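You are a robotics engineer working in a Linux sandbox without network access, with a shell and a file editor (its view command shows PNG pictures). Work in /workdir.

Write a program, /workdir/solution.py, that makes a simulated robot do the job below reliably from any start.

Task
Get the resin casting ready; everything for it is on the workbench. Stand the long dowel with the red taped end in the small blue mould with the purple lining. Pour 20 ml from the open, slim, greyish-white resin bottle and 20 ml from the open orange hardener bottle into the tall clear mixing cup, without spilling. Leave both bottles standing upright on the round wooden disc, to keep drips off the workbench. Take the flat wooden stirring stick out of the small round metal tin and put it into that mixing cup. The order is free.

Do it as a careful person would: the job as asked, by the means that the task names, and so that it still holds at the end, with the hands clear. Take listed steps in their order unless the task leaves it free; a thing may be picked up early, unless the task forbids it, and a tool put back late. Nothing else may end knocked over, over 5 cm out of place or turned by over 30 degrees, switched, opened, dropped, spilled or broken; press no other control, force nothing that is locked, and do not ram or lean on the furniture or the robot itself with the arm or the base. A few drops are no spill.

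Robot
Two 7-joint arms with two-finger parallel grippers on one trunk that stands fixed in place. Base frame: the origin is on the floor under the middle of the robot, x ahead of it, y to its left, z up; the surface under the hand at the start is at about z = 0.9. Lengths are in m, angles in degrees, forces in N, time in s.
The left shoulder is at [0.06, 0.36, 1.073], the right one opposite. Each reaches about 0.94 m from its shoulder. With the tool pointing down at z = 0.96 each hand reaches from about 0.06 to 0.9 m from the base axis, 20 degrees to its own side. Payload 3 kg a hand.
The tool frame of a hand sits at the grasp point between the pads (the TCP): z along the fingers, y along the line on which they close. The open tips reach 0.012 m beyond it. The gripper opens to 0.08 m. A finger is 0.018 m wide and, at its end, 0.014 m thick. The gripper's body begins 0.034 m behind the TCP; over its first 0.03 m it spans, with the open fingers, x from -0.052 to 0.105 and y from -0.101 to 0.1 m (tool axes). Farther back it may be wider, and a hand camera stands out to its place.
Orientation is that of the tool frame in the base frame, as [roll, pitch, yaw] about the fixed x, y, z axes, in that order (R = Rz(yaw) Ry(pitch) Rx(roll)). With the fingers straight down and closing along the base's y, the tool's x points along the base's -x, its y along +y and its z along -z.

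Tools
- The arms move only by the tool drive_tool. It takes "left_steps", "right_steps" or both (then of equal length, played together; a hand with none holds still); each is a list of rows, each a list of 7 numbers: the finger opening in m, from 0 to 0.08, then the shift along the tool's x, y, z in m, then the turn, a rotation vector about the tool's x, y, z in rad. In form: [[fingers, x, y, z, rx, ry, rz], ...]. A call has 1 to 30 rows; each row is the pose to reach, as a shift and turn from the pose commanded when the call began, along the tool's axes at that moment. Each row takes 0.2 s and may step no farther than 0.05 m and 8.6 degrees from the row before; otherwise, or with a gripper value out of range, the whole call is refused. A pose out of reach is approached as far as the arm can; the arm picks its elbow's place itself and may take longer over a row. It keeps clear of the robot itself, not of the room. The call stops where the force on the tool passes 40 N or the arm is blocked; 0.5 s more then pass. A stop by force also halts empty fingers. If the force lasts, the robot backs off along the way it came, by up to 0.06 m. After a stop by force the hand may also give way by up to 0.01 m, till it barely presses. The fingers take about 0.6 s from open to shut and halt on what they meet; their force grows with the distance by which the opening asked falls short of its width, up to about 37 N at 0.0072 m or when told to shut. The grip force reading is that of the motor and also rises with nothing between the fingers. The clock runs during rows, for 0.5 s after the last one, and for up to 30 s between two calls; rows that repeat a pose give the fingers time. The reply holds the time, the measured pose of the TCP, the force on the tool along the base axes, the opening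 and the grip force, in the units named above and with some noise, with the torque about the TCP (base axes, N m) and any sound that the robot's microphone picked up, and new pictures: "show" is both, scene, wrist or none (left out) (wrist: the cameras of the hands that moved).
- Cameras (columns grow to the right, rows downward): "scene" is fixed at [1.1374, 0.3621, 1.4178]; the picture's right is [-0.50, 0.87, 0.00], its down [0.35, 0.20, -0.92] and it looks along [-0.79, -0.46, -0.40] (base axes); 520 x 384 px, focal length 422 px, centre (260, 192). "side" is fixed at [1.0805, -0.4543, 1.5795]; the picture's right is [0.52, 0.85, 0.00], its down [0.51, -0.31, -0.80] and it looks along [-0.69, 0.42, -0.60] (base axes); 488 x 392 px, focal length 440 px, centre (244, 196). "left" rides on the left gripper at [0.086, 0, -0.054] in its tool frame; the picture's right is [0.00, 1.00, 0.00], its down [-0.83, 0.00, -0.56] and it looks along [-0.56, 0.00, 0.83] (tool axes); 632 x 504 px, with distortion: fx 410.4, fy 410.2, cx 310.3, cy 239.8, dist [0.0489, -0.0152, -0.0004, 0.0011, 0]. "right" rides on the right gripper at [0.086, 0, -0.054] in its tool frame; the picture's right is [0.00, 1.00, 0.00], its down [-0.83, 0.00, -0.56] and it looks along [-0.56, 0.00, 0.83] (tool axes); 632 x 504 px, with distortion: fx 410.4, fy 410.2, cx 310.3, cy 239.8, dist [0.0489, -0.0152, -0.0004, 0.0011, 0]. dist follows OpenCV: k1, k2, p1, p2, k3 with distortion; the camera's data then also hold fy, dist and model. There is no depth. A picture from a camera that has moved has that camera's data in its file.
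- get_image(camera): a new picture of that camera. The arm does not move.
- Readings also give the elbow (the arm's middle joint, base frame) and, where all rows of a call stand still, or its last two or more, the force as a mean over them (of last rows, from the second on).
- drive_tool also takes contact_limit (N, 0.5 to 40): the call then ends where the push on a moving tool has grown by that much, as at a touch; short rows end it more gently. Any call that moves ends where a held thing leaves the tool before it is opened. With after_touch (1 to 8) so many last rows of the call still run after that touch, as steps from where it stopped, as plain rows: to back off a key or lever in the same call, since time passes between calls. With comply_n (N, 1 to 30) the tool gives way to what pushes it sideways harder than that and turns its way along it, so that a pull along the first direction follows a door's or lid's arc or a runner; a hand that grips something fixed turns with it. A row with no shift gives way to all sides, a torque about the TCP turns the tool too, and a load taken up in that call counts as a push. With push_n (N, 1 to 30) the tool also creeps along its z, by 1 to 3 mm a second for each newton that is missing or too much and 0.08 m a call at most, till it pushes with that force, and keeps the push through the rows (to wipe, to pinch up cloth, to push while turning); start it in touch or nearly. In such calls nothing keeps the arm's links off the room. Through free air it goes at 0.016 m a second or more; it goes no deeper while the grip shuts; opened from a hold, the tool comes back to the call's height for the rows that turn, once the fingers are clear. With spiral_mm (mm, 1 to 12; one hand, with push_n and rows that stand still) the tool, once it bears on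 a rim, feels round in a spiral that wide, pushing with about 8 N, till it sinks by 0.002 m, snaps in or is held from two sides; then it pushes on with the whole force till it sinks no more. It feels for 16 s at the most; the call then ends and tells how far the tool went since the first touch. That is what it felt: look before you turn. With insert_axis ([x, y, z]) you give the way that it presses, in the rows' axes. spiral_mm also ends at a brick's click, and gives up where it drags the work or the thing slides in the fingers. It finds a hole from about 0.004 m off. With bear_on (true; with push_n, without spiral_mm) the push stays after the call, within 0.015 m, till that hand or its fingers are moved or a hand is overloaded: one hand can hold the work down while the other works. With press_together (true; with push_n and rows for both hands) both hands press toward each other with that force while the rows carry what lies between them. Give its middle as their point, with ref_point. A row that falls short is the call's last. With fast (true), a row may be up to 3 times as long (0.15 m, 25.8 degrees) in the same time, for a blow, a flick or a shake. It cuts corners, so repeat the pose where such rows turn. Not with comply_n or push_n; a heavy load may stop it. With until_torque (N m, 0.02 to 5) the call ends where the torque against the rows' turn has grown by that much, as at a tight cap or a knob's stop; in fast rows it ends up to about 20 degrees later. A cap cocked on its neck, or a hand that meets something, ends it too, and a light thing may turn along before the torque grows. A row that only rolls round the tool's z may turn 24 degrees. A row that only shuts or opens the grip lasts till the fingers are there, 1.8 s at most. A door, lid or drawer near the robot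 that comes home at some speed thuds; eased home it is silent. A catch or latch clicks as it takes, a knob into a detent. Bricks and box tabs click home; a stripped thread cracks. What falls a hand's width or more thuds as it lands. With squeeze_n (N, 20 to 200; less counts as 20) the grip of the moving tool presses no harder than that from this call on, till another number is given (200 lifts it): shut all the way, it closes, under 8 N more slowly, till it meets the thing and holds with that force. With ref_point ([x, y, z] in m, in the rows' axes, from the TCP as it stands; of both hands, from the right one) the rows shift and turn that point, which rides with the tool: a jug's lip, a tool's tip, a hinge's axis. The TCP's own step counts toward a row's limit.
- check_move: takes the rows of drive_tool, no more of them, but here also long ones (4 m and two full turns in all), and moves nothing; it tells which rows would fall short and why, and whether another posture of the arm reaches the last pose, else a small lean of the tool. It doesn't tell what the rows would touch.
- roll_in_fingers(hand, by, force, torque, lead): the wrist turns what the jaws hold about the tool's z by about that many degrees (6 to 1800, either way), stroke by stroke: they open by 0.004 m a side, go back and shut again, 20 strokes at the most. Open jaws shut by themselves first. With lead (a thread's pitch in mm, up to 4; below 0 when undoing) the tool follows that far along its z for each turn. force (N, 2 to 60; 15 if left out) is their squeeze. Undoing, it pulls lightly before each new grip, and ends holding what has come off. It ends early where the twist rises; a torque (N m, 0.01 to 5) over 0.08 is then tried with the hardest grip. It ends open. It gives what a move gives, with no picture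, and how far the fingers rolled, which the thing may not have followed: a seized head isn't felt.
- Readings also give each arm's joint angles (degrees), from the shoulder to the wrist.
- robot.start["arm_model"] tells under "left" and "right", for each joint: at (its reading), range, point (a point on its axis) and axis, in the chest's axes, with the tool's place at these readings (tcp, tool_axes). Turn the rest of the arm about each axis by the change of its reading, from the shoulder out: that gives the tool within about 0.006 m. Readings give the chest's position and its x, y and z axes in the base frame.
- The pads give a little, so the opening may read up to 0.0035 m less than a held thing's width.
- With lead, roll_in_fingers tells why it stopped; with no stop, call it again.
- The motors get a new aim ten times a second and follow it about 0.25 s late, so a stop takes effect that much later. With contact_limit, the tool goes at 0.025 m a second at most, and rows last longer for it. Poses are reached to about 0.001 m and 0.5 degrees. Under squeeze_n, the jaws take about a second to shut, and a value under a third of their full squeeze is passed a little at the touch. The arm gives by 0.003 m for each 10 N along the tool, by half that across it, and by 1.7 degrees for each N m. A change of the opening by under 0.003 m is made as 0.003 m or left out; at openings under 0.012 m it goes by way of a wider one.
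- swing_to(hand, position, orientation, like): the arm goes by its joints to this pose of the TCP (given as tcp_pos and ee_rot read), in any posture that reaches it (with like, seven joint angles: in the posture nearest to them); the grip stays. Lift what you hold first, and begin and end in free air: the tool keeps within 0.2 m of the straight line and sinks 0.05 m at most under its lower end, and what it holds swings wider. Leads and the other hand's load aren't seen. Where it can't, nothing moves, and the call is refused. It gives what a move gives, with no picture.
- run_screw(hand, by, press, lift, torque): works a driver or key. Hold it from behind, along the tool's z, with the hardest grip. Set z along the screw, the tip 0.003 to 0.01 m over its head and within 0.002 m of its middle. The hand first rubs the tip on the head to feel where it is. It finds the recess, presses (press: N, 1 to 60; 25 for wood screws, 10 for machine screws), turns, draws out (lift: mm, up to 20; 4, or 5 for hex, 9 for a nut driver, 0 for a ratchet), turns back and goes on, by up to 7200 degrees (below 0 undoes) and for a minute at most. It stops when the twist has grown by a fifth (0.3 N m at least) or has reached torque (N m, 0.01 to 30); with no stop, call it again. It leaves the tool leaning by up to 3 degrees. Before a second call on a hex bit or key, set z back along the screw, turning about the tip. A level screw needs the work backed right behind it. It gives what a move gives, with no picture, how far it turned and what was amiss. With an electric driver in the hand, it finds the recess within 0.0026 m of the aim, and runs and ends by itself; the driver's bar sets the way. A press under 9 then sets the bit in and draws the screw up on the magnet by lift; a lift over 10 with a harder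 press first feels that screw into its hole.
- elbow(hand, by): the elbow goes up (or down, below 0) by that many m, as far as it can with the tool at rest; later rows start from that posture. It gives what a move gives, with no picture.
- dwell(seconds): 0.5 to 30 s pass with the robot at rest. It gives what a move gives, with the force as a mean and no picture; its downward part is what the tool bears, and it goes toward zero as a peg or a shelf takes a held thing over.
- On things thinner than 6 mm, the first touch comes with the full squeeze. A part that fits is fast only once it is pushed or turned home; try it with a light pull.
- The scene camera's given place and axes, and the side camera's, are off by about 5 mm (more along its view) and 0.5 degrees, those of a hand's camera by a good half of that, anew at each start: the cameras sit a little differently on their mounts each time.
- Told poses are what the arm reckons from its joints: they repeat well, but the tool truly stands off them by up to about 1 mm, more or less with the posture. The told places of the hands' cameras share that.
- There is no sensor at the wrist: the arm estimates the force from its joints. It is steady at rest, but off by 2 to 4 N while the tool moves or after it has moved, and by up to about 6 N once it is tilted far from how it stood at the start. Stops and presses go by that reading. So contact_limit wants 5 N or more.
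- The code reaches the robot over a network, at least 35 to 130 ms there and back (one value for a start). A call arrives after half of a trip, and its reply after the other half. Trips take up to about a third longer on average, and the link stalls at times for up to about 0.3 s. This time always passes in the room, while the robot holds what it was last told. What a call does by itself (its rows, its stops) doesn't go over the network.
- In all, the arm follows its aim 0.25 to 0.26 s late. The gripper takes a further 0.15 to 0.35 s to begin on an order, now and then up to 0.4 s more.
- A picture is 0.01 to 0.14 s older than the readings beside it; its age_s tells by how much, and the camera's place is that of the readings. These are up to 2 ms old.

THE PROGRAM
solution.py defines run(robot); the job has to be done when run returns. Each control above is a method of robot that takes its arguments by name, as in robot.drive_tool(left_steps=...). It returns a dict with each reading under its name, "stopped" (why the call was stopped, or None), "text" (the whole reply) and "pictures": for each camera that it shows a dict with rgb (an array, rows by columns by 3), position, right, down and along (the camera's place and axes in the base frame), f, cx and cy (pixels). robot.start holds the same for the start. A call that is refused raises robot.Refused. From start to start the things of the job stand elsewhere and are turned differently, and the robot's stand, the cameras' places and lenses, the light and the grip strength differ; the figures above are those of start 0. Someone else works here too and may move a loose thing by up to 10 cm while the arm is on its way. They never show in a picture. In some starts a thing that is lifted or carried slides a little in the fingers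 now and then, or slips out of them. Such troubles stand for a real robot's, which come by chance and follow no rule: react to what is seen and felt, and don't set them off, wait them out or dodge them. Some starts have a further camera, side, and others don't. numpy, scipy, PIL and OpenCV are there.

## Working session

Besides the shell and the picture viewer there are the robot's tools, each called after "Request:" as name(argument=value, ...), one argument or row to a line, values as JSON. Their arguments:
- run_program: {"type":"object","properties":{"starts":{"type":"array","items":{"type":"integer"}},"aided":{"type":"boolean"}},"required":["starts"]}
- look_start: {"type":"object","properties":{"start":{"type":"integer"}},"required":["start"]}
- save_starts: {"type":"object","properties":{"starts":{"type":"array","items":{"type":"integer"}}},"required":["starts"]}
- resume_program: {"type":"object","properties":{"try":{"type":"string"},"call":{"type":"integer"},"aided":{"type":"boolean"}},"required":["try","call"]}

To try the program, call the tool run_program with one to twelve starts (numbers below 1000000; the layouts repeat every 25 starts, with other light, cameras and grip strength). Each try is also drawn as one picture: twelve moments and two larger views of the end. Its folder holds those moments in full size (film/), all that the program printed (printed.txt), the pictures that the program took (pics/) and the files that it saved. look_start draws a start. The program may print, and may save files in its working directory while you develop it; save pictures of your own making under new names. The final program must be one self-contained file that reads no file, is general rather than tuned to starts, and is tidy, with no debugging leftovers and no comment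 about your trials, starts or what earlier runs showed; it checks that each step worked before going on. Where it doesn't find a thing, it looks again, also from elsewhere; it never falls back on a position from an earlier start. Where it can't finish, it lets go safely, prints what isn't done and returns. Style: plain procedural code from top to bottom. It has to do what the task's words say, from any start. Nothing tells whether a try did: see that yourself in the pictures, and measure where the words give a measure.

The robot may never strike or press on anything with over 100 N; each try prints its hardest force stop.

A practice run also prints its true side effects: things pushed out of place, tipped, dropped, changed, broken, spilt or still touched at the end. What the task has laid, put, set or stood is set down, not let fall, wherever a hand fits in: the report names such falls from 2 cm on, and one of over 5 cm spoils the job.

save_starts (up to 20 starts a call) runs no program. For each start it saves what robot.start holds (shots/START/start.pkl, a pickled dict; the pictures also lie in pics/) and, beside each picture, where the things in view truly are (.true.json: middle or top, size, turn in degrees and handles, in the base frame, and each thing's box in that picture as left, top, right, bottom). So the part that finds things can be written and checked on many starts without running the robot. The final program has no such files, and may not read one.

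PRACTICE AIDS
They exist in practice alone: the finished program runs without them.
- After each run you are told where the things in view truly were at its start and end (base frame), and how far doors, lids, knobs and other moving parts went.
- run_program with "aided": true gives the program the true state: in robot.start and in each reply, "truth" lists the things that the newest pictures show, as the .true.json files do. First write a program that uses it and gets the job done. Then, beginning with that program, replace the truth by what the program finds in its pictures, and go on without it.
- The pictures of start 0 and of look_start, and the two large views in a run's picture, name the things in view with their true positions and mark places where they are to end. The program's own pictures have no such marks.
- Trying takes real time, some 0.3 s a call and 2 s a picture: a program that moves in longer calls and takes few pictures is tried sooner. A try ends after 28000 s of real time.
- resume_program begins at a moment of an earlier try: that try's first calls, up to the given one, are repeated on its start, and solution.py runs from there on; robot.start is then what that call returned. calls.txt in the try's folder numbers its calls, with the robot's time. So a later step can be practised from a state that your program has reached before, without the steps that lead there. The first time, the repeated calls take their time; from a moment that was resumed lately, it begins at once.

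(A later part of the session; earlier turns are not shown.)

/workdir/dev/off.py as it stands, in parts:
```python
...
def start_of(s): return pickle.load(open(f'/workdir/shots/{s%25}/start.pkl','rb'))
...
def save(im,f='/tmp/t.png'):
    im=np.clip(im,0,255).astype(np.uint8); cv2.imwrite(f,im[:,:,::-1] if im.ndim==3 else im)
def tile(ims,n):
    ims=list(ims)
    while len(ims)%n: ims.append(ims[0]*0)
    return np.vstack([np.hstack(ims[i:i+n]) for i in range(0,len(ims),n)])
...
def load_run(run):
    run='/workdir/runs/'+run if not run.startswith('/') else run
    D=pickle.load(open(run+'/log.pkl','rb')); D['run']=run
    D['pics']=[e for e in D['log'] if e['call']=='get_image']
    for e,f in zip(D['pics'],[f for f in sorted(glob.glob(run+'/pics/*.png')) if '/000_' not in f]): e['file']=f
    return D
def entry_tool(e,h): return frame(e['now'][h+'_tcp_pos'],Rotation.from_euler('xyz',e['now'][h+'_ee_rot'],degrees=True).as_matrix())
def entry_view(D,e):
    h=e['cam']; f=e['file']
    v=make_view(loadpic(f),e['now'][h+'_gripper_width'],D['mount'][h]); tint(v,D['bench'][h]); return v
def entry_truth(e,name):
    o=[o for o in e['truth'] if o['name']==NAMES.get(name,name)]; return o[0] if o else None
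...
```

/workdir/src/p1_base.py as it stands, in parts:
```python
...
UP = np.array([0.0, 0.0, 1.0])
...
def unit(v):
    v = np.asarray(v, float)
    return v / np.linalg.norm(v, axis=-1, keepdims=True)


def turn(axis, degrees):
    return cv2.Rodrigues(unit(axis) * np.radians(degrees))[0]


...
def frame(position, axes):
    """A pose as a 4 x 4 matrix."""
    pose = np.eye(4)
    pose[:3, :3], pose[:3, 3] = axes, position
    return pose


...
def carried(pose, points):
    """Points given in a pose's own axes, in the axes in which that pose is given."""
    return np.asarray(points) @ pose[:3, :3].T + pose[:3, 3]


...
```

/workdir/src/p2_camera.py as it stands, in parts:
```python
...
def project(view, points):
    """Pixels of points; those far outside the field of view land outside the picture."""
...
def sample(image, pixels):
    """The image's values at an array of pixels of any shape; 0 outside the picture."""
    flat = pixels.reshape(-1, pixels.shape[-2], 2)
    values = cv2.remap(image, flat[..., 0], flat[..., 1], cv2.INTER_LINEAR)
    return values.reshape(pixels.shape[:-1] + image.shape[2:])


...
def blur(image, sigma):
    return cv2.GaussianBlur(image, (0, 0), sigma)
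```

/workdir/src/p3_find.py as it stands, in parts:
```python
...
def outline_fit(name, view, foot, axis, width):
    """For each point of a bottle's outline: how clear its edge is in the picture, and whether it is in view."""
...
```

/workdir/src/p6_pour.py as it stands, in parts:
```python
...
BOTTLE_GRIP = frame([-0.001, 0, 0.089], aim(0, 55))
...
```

View /tmp/t.png

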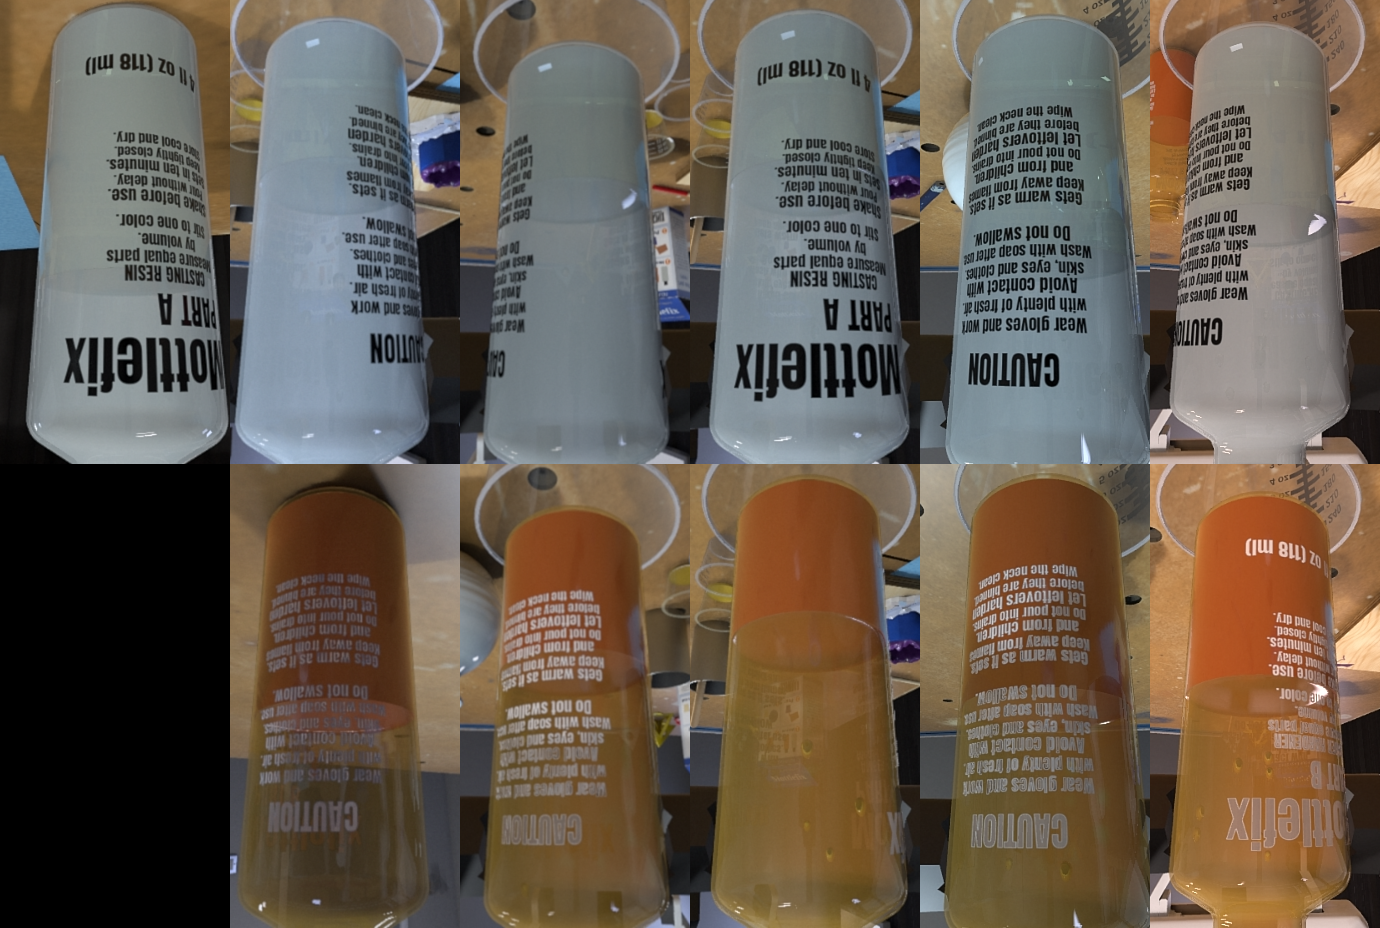

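```bash
cd /workdir; cat > /tmp/lv2.py <<'E'
exec(open('/workdir/dev/off.py').read())
def nudged(pose,dz,pitch):
    axis=np.stack([np.sin(pitch),0*pitch,np.cos(pitch)],-1)
    foot=BOTTLE_GRIP[2,3]*(UP-axis)+dz[:,None]*axis
    return carried(pose,foot),axis@pose[:3,:3].T
def fit_held(name,view,pose):
    best=np.zeros(2)
    for spans,width in (((0.02,0.25),4),((0.003,0.04),2),((0.0008,0.01),1.5)):
        tries=best+np.stack(np.meshgrid(*[np.linspace(-s,s,21) for s in spans]),-1).reshape(-1,2)
        sc=outline_fit(name,view,*nudged(pose,*tries.T),width)[0]
        w=np.r_[np.ones(24),np.full(9,1.5)]; sc=sc@w/w.sum()
        best=tries[np.argmax(sc)]
    return best,sc.max()
if __name__=='__main__':
  for s in(1,7,8,13,14):
    D=load_run(f'009_start{s}')
    for name in('resin','hardener'):
      L=[]
      for e in D['pics']:
        if e['cam']=='right' and e['tag'].startswith(name) and e['tag'].split()[1] in('shut','lifted','level','over'):
            v=entry_view(D,e); B=entry_tool(e,'right')@np.linalg.inv(BOTTLE_GRIP); x,sc=fit_held(name,v,B); 
            o=entry_truth(e,name); t=(np.linalg.inv(B)@np.r_[o['centre'],1])[:3]*1000 if o else np.zeros(3)
            L.append(np.r_[x[0]*1000,np.degrees(x[1]),sc,t])
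      L=np.array(L)
      if len(L)>3: print(s,name,'shut',L[0].round(1),'lift',L[1,:3].round(1),'lev',L[2:-1].mean(0).round(1),'sd',L[2:-1].std(0).round(2),'disc',L[-1].round(1))
E
python3 /tmp/lv2.py
```

```text
1 resin shut [ 2.6  1.6  0.6 -0.5  0.2 59.6] lift [-11.3   2.9   0.1] lev [ 0.7 -0.1  0.7 -0.3  0.3 59.7] sd [1.34 0.93 0.03 0.33 0.21 0.33] disc [ 1.9  0.5  0.6 -0.1  0.4 60.1]
7 resin shut [ 3.6  2.9  0.5  0.5  0.1 60.1] lift [-17.8   2.8   0.2] lev [-0.5 -1.4  0.6  0.1  0.3 59.8] sd [0.46 0.33 0.08 0.21 0.36 0.36] disc [-2.1 -2.8  0.4  0.3  0.7 59.7]
7 hardener shut [ 3.1  1.7  0.7 -0.3  0.1 60.4] lift [-2.2 -3.3  0.6] lev [ 2.2 -0.1  0.5  0.2 -0.2 60.6] sd [1.01 1.01 0.   0.32 0.31 0.33] disc [ 3.5  0.7  0.7  0.2 -0.  60.1]
8 resin shut [-2.2  2.9  0.3 -1.   0.2 59.9] lift [-3.  -1.1  0.4] lev [-0.6  1.5  0.5 -1.1 -0.1 58.7] sd [1.16 0.79 0.06 0.21 0.31 0.3 ] disc [-0.6  1.4  0.5 -1.5 -0.1 58.7]
8 hardener shut [-0.1 -0.1  0.6 -0.2  0.1 60. ] lift [0.5 0.3 0.6] lev [-4.4 -2.4  0.7 -0.3 -0.2 59.3] sd [0.51 0.3  0.09 0.3  0.3  0.27] disc [-3.6 -2.   0.6 -0.6 -0.1 59.3]
13 resin shut [ 1.6  0.7  0.8  1.  -0.2 59.4] lift [-0.6 -0.9  0.4] lev [-1.2 -1.7  0.4  0.4  0.4 58.8] sd [1.51 0.89 0.02 0.37 0.22 0.34] disc [-0.1 -0.7  0.6  0.1  0.4 59. ]
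13 hardener shut [ 2.8  2.9  0.7 -0.9  0.1 59.6] lift [-1.8 -1.   0.6] lev [ 1.7  1.6  0.7 -1.6 -0.2 59.7] sd [0.21 0.34 0.05 0.39 0.34 0.3 ] disc [ 1.6  1.1  0.6 -1.8  0.1 60.2]
14 resin shut [ 1.4  1.6  0.7  0.1 -0.7 59.3] lift [0.5 1.1 0.6] lev [-0.6 -0.8  0.7  1.4 -0.2 58.8] sd [0.59 0.41 0.03 0.24 0.33 0.17] disc [-1.6 -2.6  0.5  1.6 -0.4 59. ]
14 hardener shut [ 2.1  0.2  0.6  0.6  0.9 60.7] lift [-4.7 -4.7  0.5] lev [-1.7 -3.9  0.6  1.8  0.  60.4] sd [0.91 0.44 0.02 0.45 0.22 0.22] disc [ 4.3  0.5  0.5  1.4 -0.1 60.5]
```

```bash
cd /workdir; cat > /tmp/lv3.py <<'E'
exec(open('/workdir/dev/off.py').read())
def wall_points(radius, angles, heights):
    a, h = np.meshgrid(np.radians(angles), heights)
    return np.stack([-radius * np.cos(a), radius * np.sin(a), h], -1)
def edges(view, sigma):
    slopes = np.gradient(view['log'], axis=(0, 1))
    return blur(np.tanh(np.sqrt(np.square(slopes).sum((0, 3))) / 0.1), sigma)
def slid(bottle, x):
    """bottle poses after a slide by x = (forward, up, pitch) about the grip point"""
    pivot = BOTTLE_GRIP[:3, 3]
    spin = turn([0, 1, 0], x[2])
    return bottle @ frame(pivot + [x[0], 0, x[1]] - spin @ pivot, spin)
def track(before, was, view, bottle, level):
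    heights = np.arange(-0.002, 0.1, 0.001)
    wall = wall_points(0.021, np.degrees(np.arcsin(np.linspace(-0.98, 0.98, 25))), heights[np.abs(heights - level + 0.005) > 0.01])
    best = np.zeros(3)
    for sigma, spans, counts in ((4, (0.006, 0.018, 12), (3, 25, 9)), (2, (0.004, 0.0015, 3), (7, 5, 7)), (1, (0.001, 0.0005, 0.8), (7, 7, 7))):
        tries = best + np.stack(np.meshgrid(*[np.linspace(-s, s, n) for s, n in zip(spans, counts)]), -1).reshape(-1, 3)
        pattern = sample(edges(before, sigma), project(before, carried(was, wall)))
        found = sample(edges(view, sigma), project(view, np.array([carried(slid(bottle, x), wall) for x in tries])))
        found = found.reshape(len(tries), -1)
        match = unit(found - found.mean(1, keepdims=True)) @ unit((pattern - pattern.mean()).ravel())
        best = tries[np.argmax(match)]
    return best, match.max()
if __name__=='__main__':
  for s in(1,7,8,13,14):
    D=load_run(f'009_start{s}')
    for name in('resin','hardener'):
      E=[e for e in D['pics'] if e['cam']=='right' and e['tag'].startswith(name) and e['tag'].split()[1] in('shut','lifted','level','over')]
      if len(E)<4: continue
      V=[entry_view(D,e) for e in E]; B=[entry_tool(e,'right')@np.linalg.inv(BOTTLE_GRIP) for e in E]
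      f=lambda i,j:(lambda r:np.r_[r[0]*[1000,1000,1],r[1]])(track(V[i],B[i],V[j],B[j],0.062))
      t=time.time()
      print(s,name,'shut->lift',f(0,1).round(1),'->level',f(0,2).round(1),'->last',f(0,-2).round(1),'->disc',f(0,-1).round(1),'lev->',f(2,3).round(2),f(2,-2).round(2),round((time.time()-t)/6,1))
E
python3 /tmp/lv3.py
```

```text
Traceback (most recent call last):
  File "/tmp/lv3.py", line 34, in <module>
    print(s,name,'shut->lift',f(0,1).round(1),'->level',f(0,2).round(1),'->last',f(0,-2).round(1),'->disc',f(0,-1).round(1),'lev->',f(2,3).round(2),f(2,-2).round(2),round((time.time()-t)/6,1))
                              ~^^^^^
  File "/tmp/lv3.py", line 32, in <lambda>
    f=lambda i,j:(lambda r:np.r_[r[0]*[1000,1000,1],r[1]])(track(V[i],B[i],V[j],B[j],0.062))
                                                           ~~~~~^^^^^^^^^^^^^^^^^^^^^^^^^^^
  File "/tmp/lv3.py", line 20, in track
    found = sample(edges(view, sigma), project(view, np.array([carried(slid(bottle, x), wall) for x in tries])))
  File "/workdir/src/p2_camera.py", line 50, in sample
    values = cv2.remap(image, flat[..., 0], flat[..., 1], cv2.INTER_LINEAR)
cv2.error: OpenCV(4.12.0) /io/opencv/modules/imgproc/src/imgwarp.cpp:1713: error: (-215:Assertion failed) dst.cols < SHRT_MAX && dst.rows < SHRT_MAX && src.cols < SHRT_MAX && src.rows < SHRT_MAX in function 'remap'
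```

```bash
cd /workdir; sed -i 's/heights\[np.abs(heights - level + 0.005) > 0.01\])$/heights[np.abs(heights - level + 0.005) > 0.01]).reshape(-1, 3)/' /tmp/lv3.py; python3 /tmp/lv3.py
```

```text
1 resin shut->lift [-0.3  0.  -0.3  0.9] ->level [ 2.  -0.9  0.8  0.9] ->last [0.7 0.3 0.  0.9] ->disc [0.3 0.4 0.3 0.9] lev-> [-0.33  0.42 -0.2   0.94] [0.   0.75 0.   0.91] 0.3
7 resin shut->lift [ 0.   0.  -0.5  0.9] ->level [ 0.   0.  -0.5  0.9] ->last [ 0.7 -0.6 -0.3  0.9] ->disc [ 0.7 -0.2  0.   0.9] lev-> [ 1.   -0.33  0.53  0.91] [ 0.67 -0.58  0.2   0.93] 0.3
7 hardener shut->lift [-0.7  0.6 -1.7  0.8] ->level [ 1.   0.2 -0.3  0.8] ->last [ 0.3  0.5 -0.7  0.7] ->disc [-0.7  0.9 -2.5  0.7] lev-> [0.33 0.   0.   0.96] [ 0.    0.   -0.27  0.94] 0.3
8 resin shut->lift [-0.3  0.  -0.3  0.9] ->level [ 0.3 -0.6  0.5  0.8] ->last [ 0.  -0.8  0.5  0.8] ->disc [ 0.3 -0.9  0.5  0.8] lev-> [0.   0.17 0.   0.99] [ 0.33 -0.33  0.27  0.92] 0.3
8 hardener shut->lift [-0.3  0.3 -1.   0.7] ->level [ 1.  -0.3  0.   0.6] ->last [-1.  -2.3 -2.3  0.5] ->disc [1.7 0.2 1.  0.6] lev-> [-0.33  0.    0.    0.94] [-0.33 -0.17  0.    0.91] 0.3
13 resin shut->lift [-0.3  0.4 -0.2  1. ] ->level [ 1.  -0.2  0.8  0.9] ->last [ 1.3 -0.2  1.   0.9] ->disc [ 1.  -0.3  0.8  0.9] lev-> [0.33 0.   0.   0.98] [-0.33  0.17 -0.27  0.97] 0.3
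13 hardener shut->lift [-0.3  0.6 -0.5  0.9] ->level [-0.3  0.2 -0.3  0.8] ->last [-0.7  0.3 -1.3  0.8] ->disc [ 0.   0.6 -1.   0.8] lev-> [ 0.33  0.33 -0.27  0.97] [ 0.67 -0.17 -0.2   0.96] 0.3
14 resin shut->lift [ 1.  -0.5  0.5  0.9] ->level [ 2.3 -0.8  0.5  0.9] ->last [ 2.3 -1.2  0.5  0.9] ->disc [ 2.  -0.2 -0.5  0.8] lev-> [ 0.   -0.17  0.    0.98] [-0.33 -0.33 -0.47  0.98] 0.3
14 hardener shut->lift [-1.7 -0.2 -2.2  0.6] ->level [ 0.7 -0.6  0.   0.7] ->last [ 1.7 -0.6 -0.2  0.7] ->disc [ 0.   0.2 -1.7  0.5] lev-> [-0.67  0.17 -1.    0.8 ] [ 0.    0.17 -1.    0.79] 0.3
```

```bash
cd /workdir; cat > /tmp/a.py <<'E'
exec(open('/workdir/dev/off.py').read())
for s in range(15):
    S=start_of(s); out=[]
    for h in('left','right'):
        p=S['pictures'][h]; T=frame(S[h+'_tcp_pos'],Rotation.from_euler('xyz',S[h+'_ee_rot'],degrees=True).as_matrix())
        C=np.linalg.inv(T)@frame(p['position'],np.stack([p[k] for k in('right','down','along')],-1))
        out+=[C[:3,3].round(4),C[:3,2].round(3)]
    print(s,*out,p['rgb'].shape,round(p['f']),round(p['cx']),round(p['cy']))
D=load_run('009_start7')
for e in D['pics']:
    if e['cam']=='right' and 'resin' in e['tag']:
        v=entry_view(D,e); C=np.linalg.inv(entry_tool(e,'right'))@frame(*v['told']); print(e['tag'],C[:3,3]*1000,C[:3,2], v['told'][0])
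E
python3 /tmp/a.py
```

```text
0 [ 0.0867 -0.0001 -0.0539] [-0.563 -0.002  0.826] [ 0.0865  0.     -0.0539] [-0.564 -0.001  0.826] (504, 632, 3) 410 310 240
1 [ 0.0867 -0.     -0.054 ] [-0.562 -0.001  0.827] [ 0.086   0.0005 -0.0541] [-0.562 -0.001  0.827] (504, 632, 3) 410 310 240
2 [ 0.086   0.0004 -0.0539] [-0.562 -0.     0.827] [ 0.0859  0.     -0.054 ] [-0.562  0.001  0.827] (504, 632, 3) 410 310 240
3 [ 0.0866 -0.0003 -0.0544] [-0.562 -0.001  0.827] [ 0.0863 -0.0001 -0.0538] [-0.562 -0.     0.827] (504, 632, 3) 410 310 240
4 [ 0.0859  0.0005 -0.0538] [-0.563  0.001  0.826] [ 0.0862 -0.0001 -0.0539] [-0.563  0.001  0.827] (504, 632, 3) 410 310 240
5 [ 0.0861 -0.001  -0.0541] [-0.562 -0.     0.827] [ 0.0864 -0.0001 -0.0541] [-0.562 -0.001  0.827] (504, 632, 3) 410 310 240
6 [ 0.0867 -0.0004 -0.054 ] [-0.561  0.001  0.828] [ 0.0864  0.0002 -0.0539] [-0.562  0.     0.827] (504, 632, 3) 410 310 240
7 [ 0.0865  0.0005 -0.0537] [-0.563 -0.001  0.826] [ 0.0863  0.0004 -0.0537] [-0.564 -0.001  0.826] (504, 632, 3) 410 310 240
8 [ 0.0861 -0.0005 -0.0541] [-0.563  0.     0.827] [ 0.0864  0.0001 -0.054 ] [-0.563 -0.001  0.827] (504, 632, 3) 410 310 240
9 [ 0.086  -0.0003 -0.054 ] [-0.564  0.001  0.826] [ 0.0864 -0.0003 -0.0539] [-0.563  0.002  0.826] (504, 632, 3) 410 310 240
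10 [ 0.086  -0.0005 -0.0544] [-0.563  0.     0.827] [ 0.0861 -0.     -0.0537] [-0.562 -0.001  0.827] (504, 632, 3) 410 310 240
11 [ 0.0867 -0.0002 -0.0542] [-0.562  0.001  0.827] [ 0.0862  0.0003 -0.0539] [-0.562  0.001  0.827] (504, 632, 3) 410 310 240
12 [ 0.0855  0.0003 -0.0542] [-0.561  0.001  0.828] [ 0.0859 -0.0003 -0.0541] [-0.563  0.001  0.827] (504, 632, 3) 410 310 240
13 [ 0.0867  0.0003 -0.054 ] [-0.563  0.     0.827] [ 0.0864  0.0002 -0.0543] [-0.562  0.     0.827] (504, 632, 3) 410 310 240
14 [ 0.0862 -0.0004 -0.0538] [-0.561 -0.     0.828] [ 0.0862 -0.0002 -0.054 ] [-0.562 -0.     0.827] (504, 632, 3) 410 310 240
resin near [ 86.1219  -0.1103 -53.9838] [-0.5613 -0.0026  0.8277] [ 0.6441 -0.1644  1.0087]
resin at [ 86.4001  -0.1827 -54.0003] [-0.5614 -0.0017  0.8276] [ 0.5907 -0.15    0.9835]
resin shut [ 86.4001  -0.1827 -54.0003] [-0.5617 -0.0018  0.8274] [ 0.5907 -0.15    0.9834]
resin lifted [ 86.2102  -0.3179 -53.8949] [-0.5613 -0.001   0.8276] [ 0.5907 -0.1484  1.1486]
resin level [ 86.3416  -0.538  -53.7973] [-0.5624 -0.001   0.8268] [ 0.7333 -0.1354  1.1002]
resin level 66 4 [ 86.467    0.145  -53.7361] [-0.5629 -0.0011  0.8266] [ 0.7335 -0.1363  1.0991]
resin level 73 4 [ 85.8676  -0.3065 -53.862 ] [-0.5619 -0.0018  0.8271] [ 0.7336 -0.1361  1.1003]
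resin level 78 4 [ 86.1639  -0.3664 -53.6741] [-0.5621 -0.0015  0.827 ] [ 0.7331 -0.136   1.0993]
resin level 82 4 [ 86.175   -0.3888 -53.8693] [-0.5629 -0.0015  0.8266] [ 0.7335 -0.1372  1.0996]
resin level 82 12 [ 86.0489   0.3415 -53.9596] [-0.5629 -0.002   0.8265] [ 0.7336 -0.1357  1.0999]
resin level 86 4 [ 86.119   -0.0128 -53.8311] [-0.5617 -0.0008  0.8274] [ 0.7336 -0.1371  1.0996]
resin level 90 1 [ 86.6086  -0.0194 -53.5373] [-0.5617 -0.0006  0.8273] [ 0.7342 -0.1368  1.0988]
resin over disc [ 86.2763  -0.0331 -53.8087] [-0.5623 -0.0012  0.827 ] [ 0.5102 -0.3174  1.0306]
resin placed [ 86.4833  -0.2754 -53.8425] [-0.5616 -0.0007  0.8274] [ 0.5636 -0.3321  1.0264]
```

```bash
cd /workdir; cat > /tmp/lv4.py <<'E'
exec(open('/workdir/dev/off.py').read())
def wall_points(radius, angles, heights):
    a, h = np.meshgrid(np.radians(angles), heights)
    return np.stack([-radius * np.cos(a), radius * np.sin(a), h], -1)
def held_views(run,name,tags=('level',)):
    D=load_run(run); E=[e for e in D['pics'] if e['cam']=='right' and e['tag'].startswith(name)]
    S=[e for e in E if e['tag'].endswith('shut')]
    if not S: return []
    v=entry_view(D,S[0]); C=BOTTLE_GRIP@np.linalg.inv(entry_tool(S[0],'right'))@frame(v['eye'],v['axes']); out=[]
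    for e in E:
        if e['tag'].split()[1] in tags:
            v=entry_view(D,e); v['eye'],v['axes']=C[:3,3],C[:3,:3]; v['tag']=e['tag']; out.append(v)
    return out
H=np.arange(0.015,0.082,0.0002)
if __name__=='__main__':
  ims=[]
  for s in(1,7,8,13,14):
    V=held_views(f'009_start{s}','resin')
    row=[]
    for v in (V[0],V[-1]):
      for ang in (np.linspace(-70,70,90),np.linspace(250,110,90)):
        p=project(v,wall_points(0.02,ang,H[::-1])); L=sample(v['log'],p); med=np.median(L.reshape(-1,3),0); L=L-med
        l=L.mean(-1,keepdims=True); row.append(128+(L-l)*1500+l*500)
    ims.append(np.hstack(row))
  save(tile(ims,3))
E
python3 /tmp/lv4.py
```

```text
(no output)
```

View /tmp/t.png

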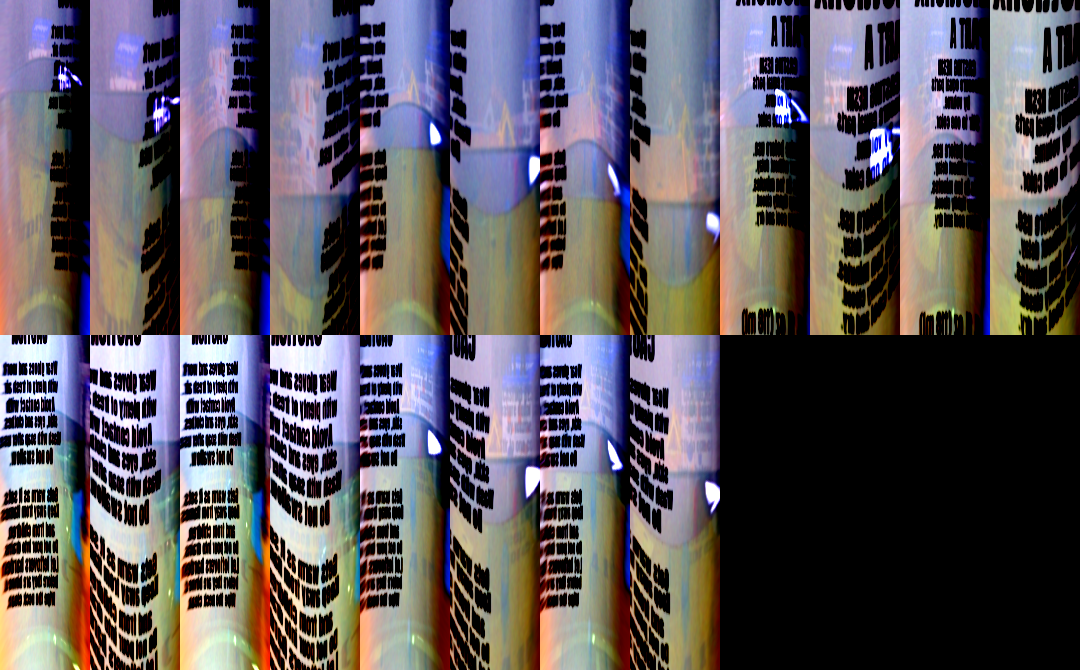

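```bash
cd /workdir; cat > /tmp/lv5.py <<'E'
exec(open('/tmp/lv4.py').read().split("if __name__")[0])
def plain(name,view):
    kernel=np.ones((15,15))
    light=view['light']; blue=view['log'][...,2]
    if name=='resin':
        bad=(cv2.morphologyEx(light,cv2.MORPH_BLACKHAT,kernel)>0.15)
        bad|=(cv2.morphologyEx(light,cv2.MORPH_TOPHAT,np.ones((31,31)))>0.2)&(light>np.median(light[150:400,270:350])+0.25)
    else:
        bad=cv2.morphologyEx(blue,cv2.MORPH_TOPHAT,kernel)>0.25
    return 1-cv2.dilate(bad.astype(np.float32),np.ones((3,3)))
def steps(view,image,mask,angles):
    p=project(view,wall_points(0.02,angles,H)); w=(sample(mask,p)>0.99).astype(np.float32); val=sample(image,p)*w
    k=np.exp(-0.5*(np.arange(13)/4)**2); k[0]=0.3
    up=np.r_[np.zeros(12),k]
    out=[]
    for kk in (up,up[::-1]):
        ww=ndimage.correlate1d(w,kk/kk.sum(),axis=0); out.append((ndimage.correlate1d(val,kk/kk.sum(),axis=0)/(ww+1e-6),ww))
    weight=np.clip(np.minimum(out[0][1],out[1][1])-0.3,0,1)
    return out[0][0]-out[1][0],weight
if __name__=='__main__':
  for name in('resin','hardener'):
   ims=[]
   for s in(1,7,8,13,14):
    V=held_views(f'009_start{s}',name)
    for v in V[:1]+V[-1:]:
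      m=plain(name,v); im=np.full((len(H),6*45,3),255,np.uint8); c=0
      for ang in (np.linspace(-65,65,80),np.linspace(245,115,80)):
        for ch,sc in (('light',0.04),('red',0.015),('yellow',0.02)):
          if name=='hardener': sc*=6
          d,w=steps(v,v[ch],m,ang); prof=(np.tanh(d/sc)*w).sum(1)/(w.sum(1)+3)
          cv2.line(im,(c*45+22,0),(c*45+22,len(H)),(200,200,200))
          cv2.polylines(im,[np.c_[c*45+22+prof*30,np.arange(len(H))[::-1]].astype(np.int32)],False,[(0,0,0),(255,0,0),(0,0,255)][c%3]); c+=1
      im[:,-1]=0; ims.append(im)
   save(tile(ims,5),f'/tmp/t_{name}.png')
  save(np.vstack([cv2.imread(f'/tmp/t_{n}.png')[...,::-1] for n in('resin','hardener')]))
E
python3 /tmp/lv5.py
```

```text
(no output)
```

View /tmp/t.png

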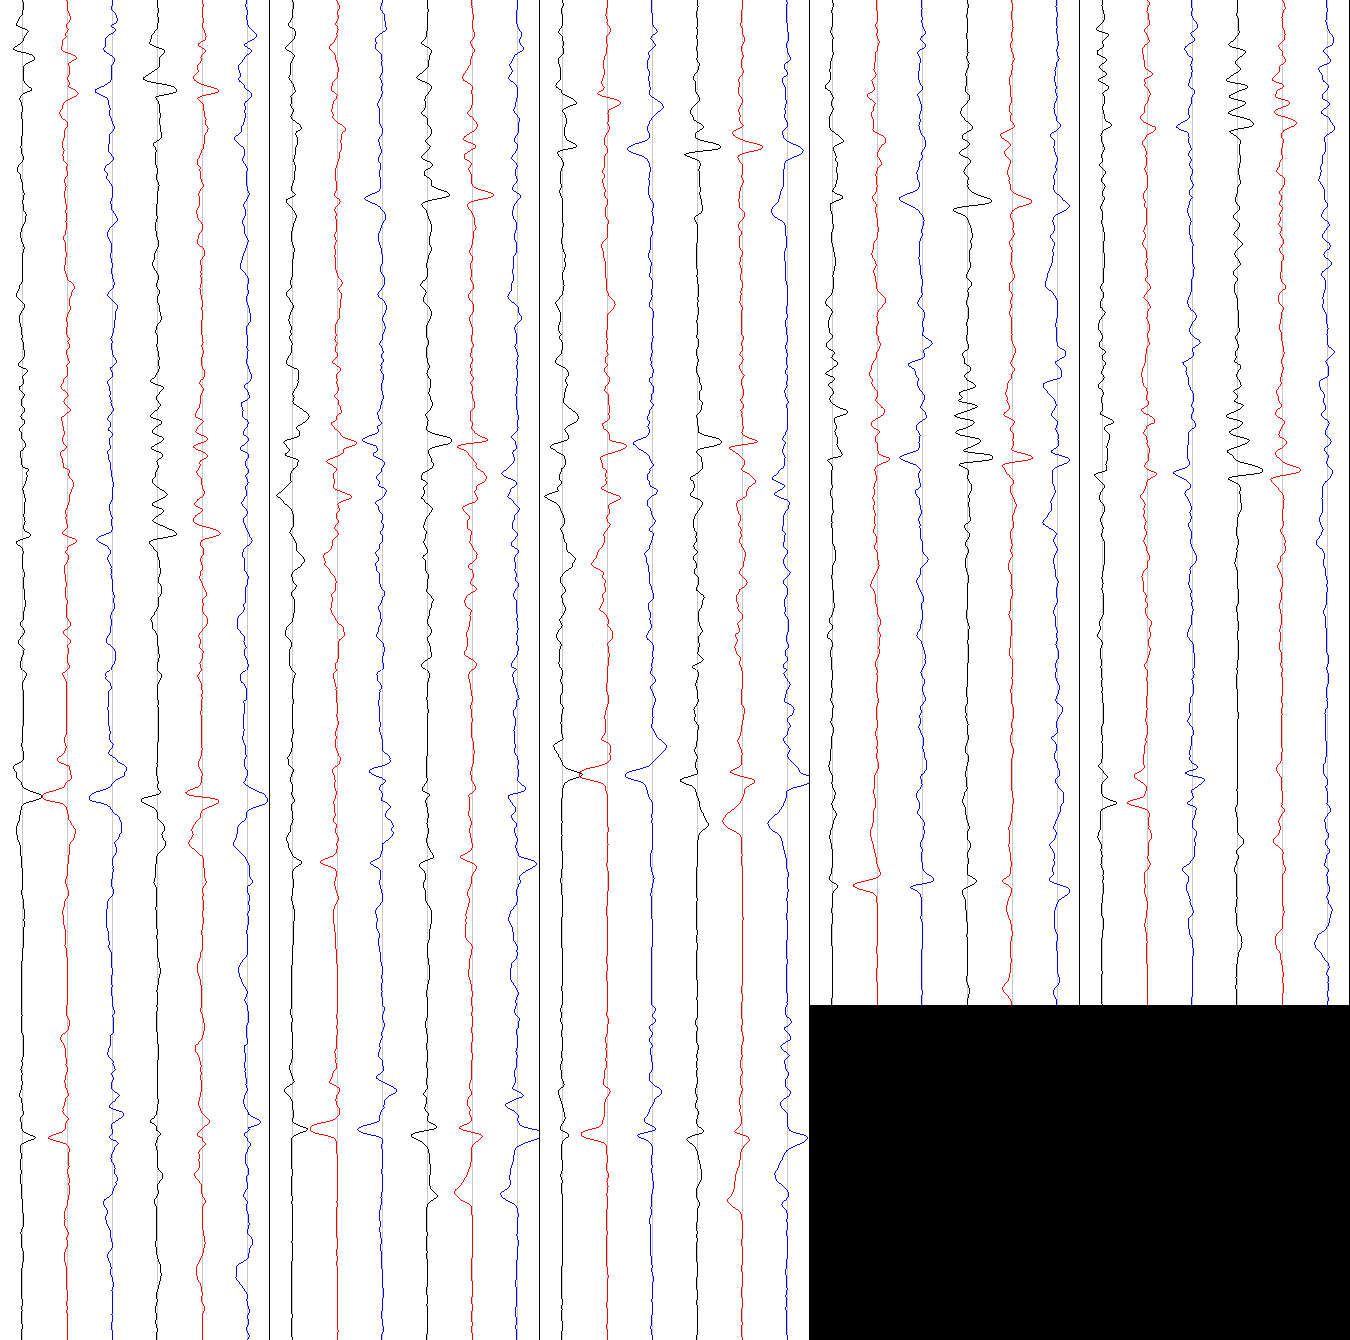

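```bash
cd /workdir; cat > /tmp/lv6.py <<'E'
exec(open('/tmp/lv5.py').read().split("if __name__")[0])
def profiles(name,v):
    m=plain(name,v); out=[]
    cues=((v['red']-v['yellow'])/0.03,(v['light']+2*v['red'])/0.06) if name=='resin' else (-v['red']/0.1,v['yellow']/0.12)
    for cue,ang in zip(cues,(np.linspace(-65,65,80),np.linspace(245,115,80))):
        d,w=steps(v,cue,m,ang); out.append((np.tanh(d)*w).sum(1)/(w.sum(1)+3))
    return out
def peak(p,k,n=6):
    lo=max(k-n,0); k=lo+np.argmax(p[lo:k+n+1]); sl=slice(max(k-5,0),k+6); w=np.maximum(p[sl]-0.6*p[k],0); return (w*H[sl]).sum()/w.sum()
if __name__=='__main__':
  R={}
  for name in('resin','hardener'):
   for s in(1,7,8,13,14):
    V=held_views(f'009_start{s}',name,('shut','lifted','level','over'))
    if len(V)<4: continue
    print(s,name)
    for v in V:
      a,b=profiles(name,v); t=ndimage.gaussian_filter1d(a+b,1.5); k=np.argmax(t); second=t[np.abs(H-H[k])>0.002].max()
      print('   %-22s %.2f near %.2f far %.2f score %.2f second %.2f'%(v['tag'].split(' ',1)[1],H[k]*1000,peak(a,k)*1000,peak(b,k)*1000,t[k],second)); R[s,name,v['tag']]=(peak(a,k)+peak(b,k))/2
  pickle.dump(R,open('/tmp/levels.pkl','wb'))
E
python3 /tmp/lv6.py
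```

```text
Traceback (most recent call last):
  File "/tmp/lv6.py", line 1, in <module>
    exec(open('/tmp/lv5.py').read().split("if __name__")[0])
    ~~~~^^^^^^^^^^^^^^^^^^^^^^^^^^^^^^^^^^^^^^^^^^^^^^^^^^^^
  File "<string>", line 1
    exec(open('/tmp/lv4.py').read().split("
                                          ^
SyntaxError: unterminated string literal (detected at line 1)
```

```bash
cd /workdir; sed -i "1s/.*/exec(open('\/tmp\/lv4.py').read().rsplit('if __'+'name__',1)[0])/" /tmp/lv5.py; sed -i "1s/.*/exec(open('\/tmp\/lv5.py').read().rsplit('if __'+'name__',1)[0])/" /tmp/lv6.py; python3 /tmp/lv6.py
```

```text
1 resin
   shut                   63.80 near 63.59 far 63.81 score 1.05 second 0.38
   lifted                 63.80 near 63.75 far 63.74 score 0.86 second 0.32
   level                  63.80 near 63.53 far 63.85 score 1.13 second 0.32
   level 66 4             63.60 near 63.33 far 63.85 score 1.11 second 0.24
   level 73 4             63.80 near 63.55 far 64.00 score 1.10 second 0.20
   level 78 4             63.80 near 63.49 far 63.92 score 1.08 second 0.23
   level 82 4             61.80 near 61.66 far 61.74 score 1.14 second 0.20
   level 82 12            60.40 near 60.11 far 60.50 score 1.08 second 0.25
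   level 86 4             49.00 near 48.61 far 49.07 score 1.11 second 0.24
   level 90 1             42.60 near 42.09 far 42.99 score 1.05 second 0.32
   over disc              42.60 near 42.06 far 42.78 score 0.91 second 0.15
7 resin
   shut                   52.20 near 51.94 far 52.36 score 1.38 second 0.16
   lifted                 52.40 near 51.83 far 52.55 score 1.04 second 0.20
   level                  52.40 near 52.10 far 52.55 score 1.40 second 0.25
   level 66 4             52.40 near 51.90 far 52.58 score 1.33 second 0.24
   level 73 4             52.40 near 51.85 far 52.64 score 1.30 second 0.25
   level 78 4             52.40 near 52.09 far 52.43 score 1.39 second 0.23
   level 82 4             52.20 near 52.12 far 52.34 score 1.41 second 0.19
   level 82 12            52.20 near 52.22 far 52.33 score 1.36 second 0.28
   level 86 4             47.20 near 47.21 far 47.08 score 1.41 second 0.17
   level 90 1             41.80 near 42.05 far 41.71 score 1.32 second 0.22
   over disc              41.60 near 41.08 far 42.11 score 0.98 second 0.17
8 resin
   shut                   57.00 near 56.85 far 57.23 score 1.26 second 0.53
   lifted                 57.20 near 56.98 far 57.39 score 0.89 second 0.39
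   level                  56.80 near 56.41 far 57.24 score 0.90 second 0.28
   level 66 4             57.00 near 56.41 far 57.28 score 0.86 second 0.24
   level 73 4             57.20 near 56.94 far 57.51 score 0.90 second 0.23
   level 78 4             56.80 near 56.44 far 57.22 score 0.85 second 0.28
   level 82 4             57.00 near 56.64 far 57.30 score 0.86 second 0.24
   level 82 12            56.80 near 56.31 far 57.15 score 0.85 second 0.23
   level 86 4             47.80 near 47.04 far 48.12 score 0.68 second 0.31
   level 90 1             41.80 near 40.85 far 42.27 score 0.78 second 0.29
   over disc              41.80 near 40.85 far 42.14 score 0.67 second 0.18
13 resin
   shut                   60.60 near 60.54 far 60.59 score 1.22 second 0.18
   lifted                 60.60 near 60.42 far 60.78 score 1.19 second 0.16
   level                  60.80 near 60.64 far 60.85 score 1.39 second 0.23
   level 66 4             60.80 near 60.43 far 60.98 score 1.34 second 0.33
   level 73 4             60.60 near 60.21 far 60.84 score 1.31 second 0.27
   level 78 4             60.80 near 60.15 far 60.97 score 1.27 second 0.25
   level 82 4             60.80 near 60.30 far 60.95 score 1.30 second 0.27
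   level 82 12            60.40 near 60.28 far 60.55 score 1.37 second 0.36
   level 86 4             60.40 near 60.21 far 60.61 score 1.36 second 0.26
   level 90 1             60.40 near 59.86 far 60.60 score 1.29 second 0.27
   over disc              60.20 near 59.89 far 60.61 score 1.28 second 0.22
14 resin
   shut                   57.40 near 57.12 far 57.53 score 1.45 second 0.41
   lifted                 57.40 near 57.14 far 57.53 score 1.45 second 0.29
   level                  57.40 near 57.26 far 57.41 score 1.45 second 0.37
   level 66 4             57.40 near 57.12 far 57.44 score 1.38 second 0.34
   level 73 4             57.20 near 57.25 far 57.29 score 1.38 second 0.36
   level 78 4             57.40 near 57.15 far 57.58 score 1.39 second 0.26
   level 82 4             57.20 near 57.01 far 57.33 score 1.38 second 0.36
   level 82 12            57.20 near 57.06 far 57.21 score 1.40 second 0.33
   level 86 4             55.40 near 54.64 far 55.76 score 1.16 second 0.37
   level 90 1             54.60 near 54.22 far 54.90 score 1.25 second 0.39
   over disc              54.60 near 54.29 far 54.70 score 1.14 second 0.15
7 hardener
   shut                   56.60 near 56.63 far 56.62 score 1.11 second 0.53
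   lifted                 56.60 near 56.55 far nan score 0.59 second 0.16
   level                  56.40 near 56.62 far 55.92 score 1.43 second 0.29
   level 66 4             56.60 near 56.75 far 55.91 score 1.43 second 0.43
   level 73 4             56.60 near 57.11 far 55.55 score 1.21 second 0.49
   level 78 4             56.60 near 56.84 far 56.11 score 1.43 second 0.36
   level 82 4             56.60 near 56.61 far 55.93 score 1.39 second 0.42
   level 82 12            56.80 near 56.89 far 56.28 score 1.42 second 0.34
   level 86 4             49.20 near 49.37 far 48.87 score 1.30 second 0.27
   level 90 1             43.40 near 43.50 far 43.08 score 1.07 second 0.32
   over disc              42.80 near 43.19 far 42.63 score 0.95 second 0.39
8 hardener
   shut                   60.80 near 61.06 far 60.65 score 1.21 second 0.41
   lifted                 61.00 near 61.02 far 60.20 score 0.79 second 0.22
   level                  60.40 near 61.05 far 59.95 score 1.59 second 0.80
   level 66 4             60.60 near 60.93 far 60.20 score 1.71 second 0.69
   level 73 4             60.60 near 61.05 far 60.23 score 1.69 second 0.82
   level 78 4             60.60 near 61.15 far 59.97 score 1.54 second 0.72
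   level 82 4             56.60 near 56.91 far 56.21 score 1.68 second 0.54
   level 82 12            57.40 near 57.93 far 55.98 score 0.88 second 0.76
   level 86 4             44.80 near 45.11 far 44.33 score 1.10 second 0.41
   level 90 1             38.40 near 38.77 far 37.64 score 0.96 second 0.30
   over disc              38.00 near 38.51 far 37.58 score 0.94 second 0.17
13 hardener
   shut                   55.20 near 55.21 far 56.88 score 0.70 second 0.40
   lifted                 55.00 near 55.03 far 53.46 score 0.62 second 0.13
   level                  55.40 near 55.32 far 53.94 score 0.56 second 0.34
   level 66 4             55.20 near 55.24 far 54.04 score 0.49 second 0.36
   level 73 4             55.00 near 55.03 far 55.36 score 0.50 second 0.41
   level 78 4             55.20 near 55.27 far 53.77 score 0.49 second 0.30
   level 82 4             55.00 near 55.16 far 54.06 score 0.48 second 0.32
   level 82 12            55.20 near 55.26 far 53.97 score 0.53 second 0.45
   level 86 4             55.20 near 55.38 far 54.07 score 0.51 second 0.44
14 hardener
   shut                   56.80 near 57.03 far 56.24 score 1.03 second 0.37
   lifted                 56.60 near 57.23 far 55.93 score 1.02 second 0.31
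   level                  56.60 near 57.15 far 55.99 score 1.54 second 0.45
   level 66 4             57.00 near 57.38 far 56.55 score 1.40 second 0.33
   level 73 4             57.20 near 57.72 far 56.44 score 1.38 second 0.46
   level 78 4             57.00 near 57.59 far 56.51 score 1.37 second 0.41
   level 82 4             57.20 near 57.83 far 56.42 score 1.38 second 0.48
   level 82 12            56.80 near 57.33 far 56.43 score 1.30 second 0.40
   level 86 4             55.60 near 56.30 far 55.07 score 1.31 second 0.46
   level 90 1             55.60 near 56.04 far 55.21 score 1.38 second 0.29
   over disc              55.40 near 55.91 far 54.83 score 1.06 second 0.31/tmp/lv6.py:9: RuntimeWarning: invalid value encountered in scalar divide
  lo=max(k-n,0); k=lo+np.argmax(p[lo:k+n+1]); sl=slice(max(k-5,0),k+6); w=np.maximum(p[sl]-0.6*p[k],0); return (w*H[sl]).sum()/w.sum()
```

```bash
cd /workdir; cat > /tmp/a.py <<'E'
exec(open('/tmp/lv6.py').read().rsplit('if __'+'name__',1)[0])
rows=[]
P=[]
for s,i in((13,2),(13,1),(8,2),(8,7),(7,1),(14,2)):
    v=held_views(f'009_start{s}','hardener',('shut','lifted','level','over'))[i]; P.append(v)
c=lambda im:(im if im.ndim==3 else np.dstack([im]*3))[170:370,200:420]
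save(tile([c(v['rgb']*1.3) for v in P]+[c(v['rgb']*1.3*plain('hardener',v)[...,None]) for v in P]+[c(60+v['red']*300) for v in P]+[c(90+v['yellow']*300) for v in P]+[c(220+v['light']*250) for v in P],6))
E
python3 /tmp/a.py
```

```text
(no output)
```

View /tmp/t.png

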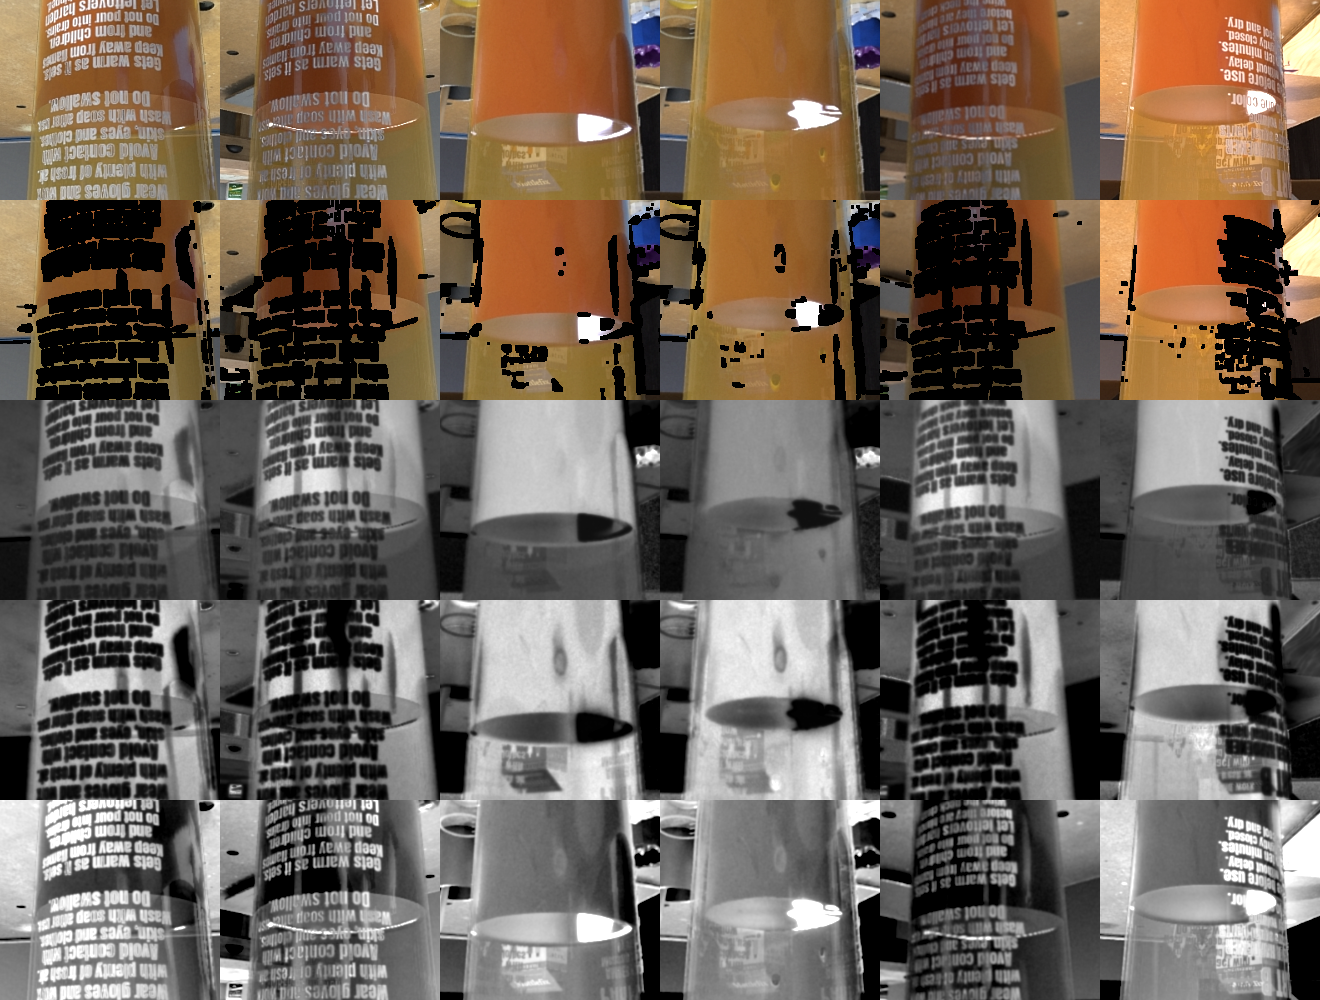

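```bash
cd /workdir; cat > /tmp/a.py <<'E'
exec(open('/tmp/lv6.py').read().rsplit('if __'+'name__',1)[0])
P=[]
for s,i in((13,2),(13,1),(8,2),(8,7),(7,1),(14,2)):
    v=held_views(f'009_start{s}','hardener',('shut','lifted','level','over'))[i]; P.append(v)
c=lambda im:(im if im.ndim==3 else np.dstack([im]*3))[170:370,200:420]
def hue(v,g=1.0):
    r,gg,b=np.moveaxis(blur(v['rgb'].astype(np.float32),1.0)**g,-1,0)
    return (r-gg)/np.maximum(r-b,5**g)
cl=lambda im,k:cv2.morphologyEx(im,cv2.MORPH_CLOSE,np.ones(k))
save(tile([c(hue(v)*400-60) for v in P]+[c(hue(v,2.2)*500-200) for v in P]+[c(60+cl(v['red'],(1,15))*300) for v in P]+[c(90+cl(v['yellow'],(1,15))*300) for v in P],6))
E
python3 /tmp/a.py
```

```text
(no output)
```

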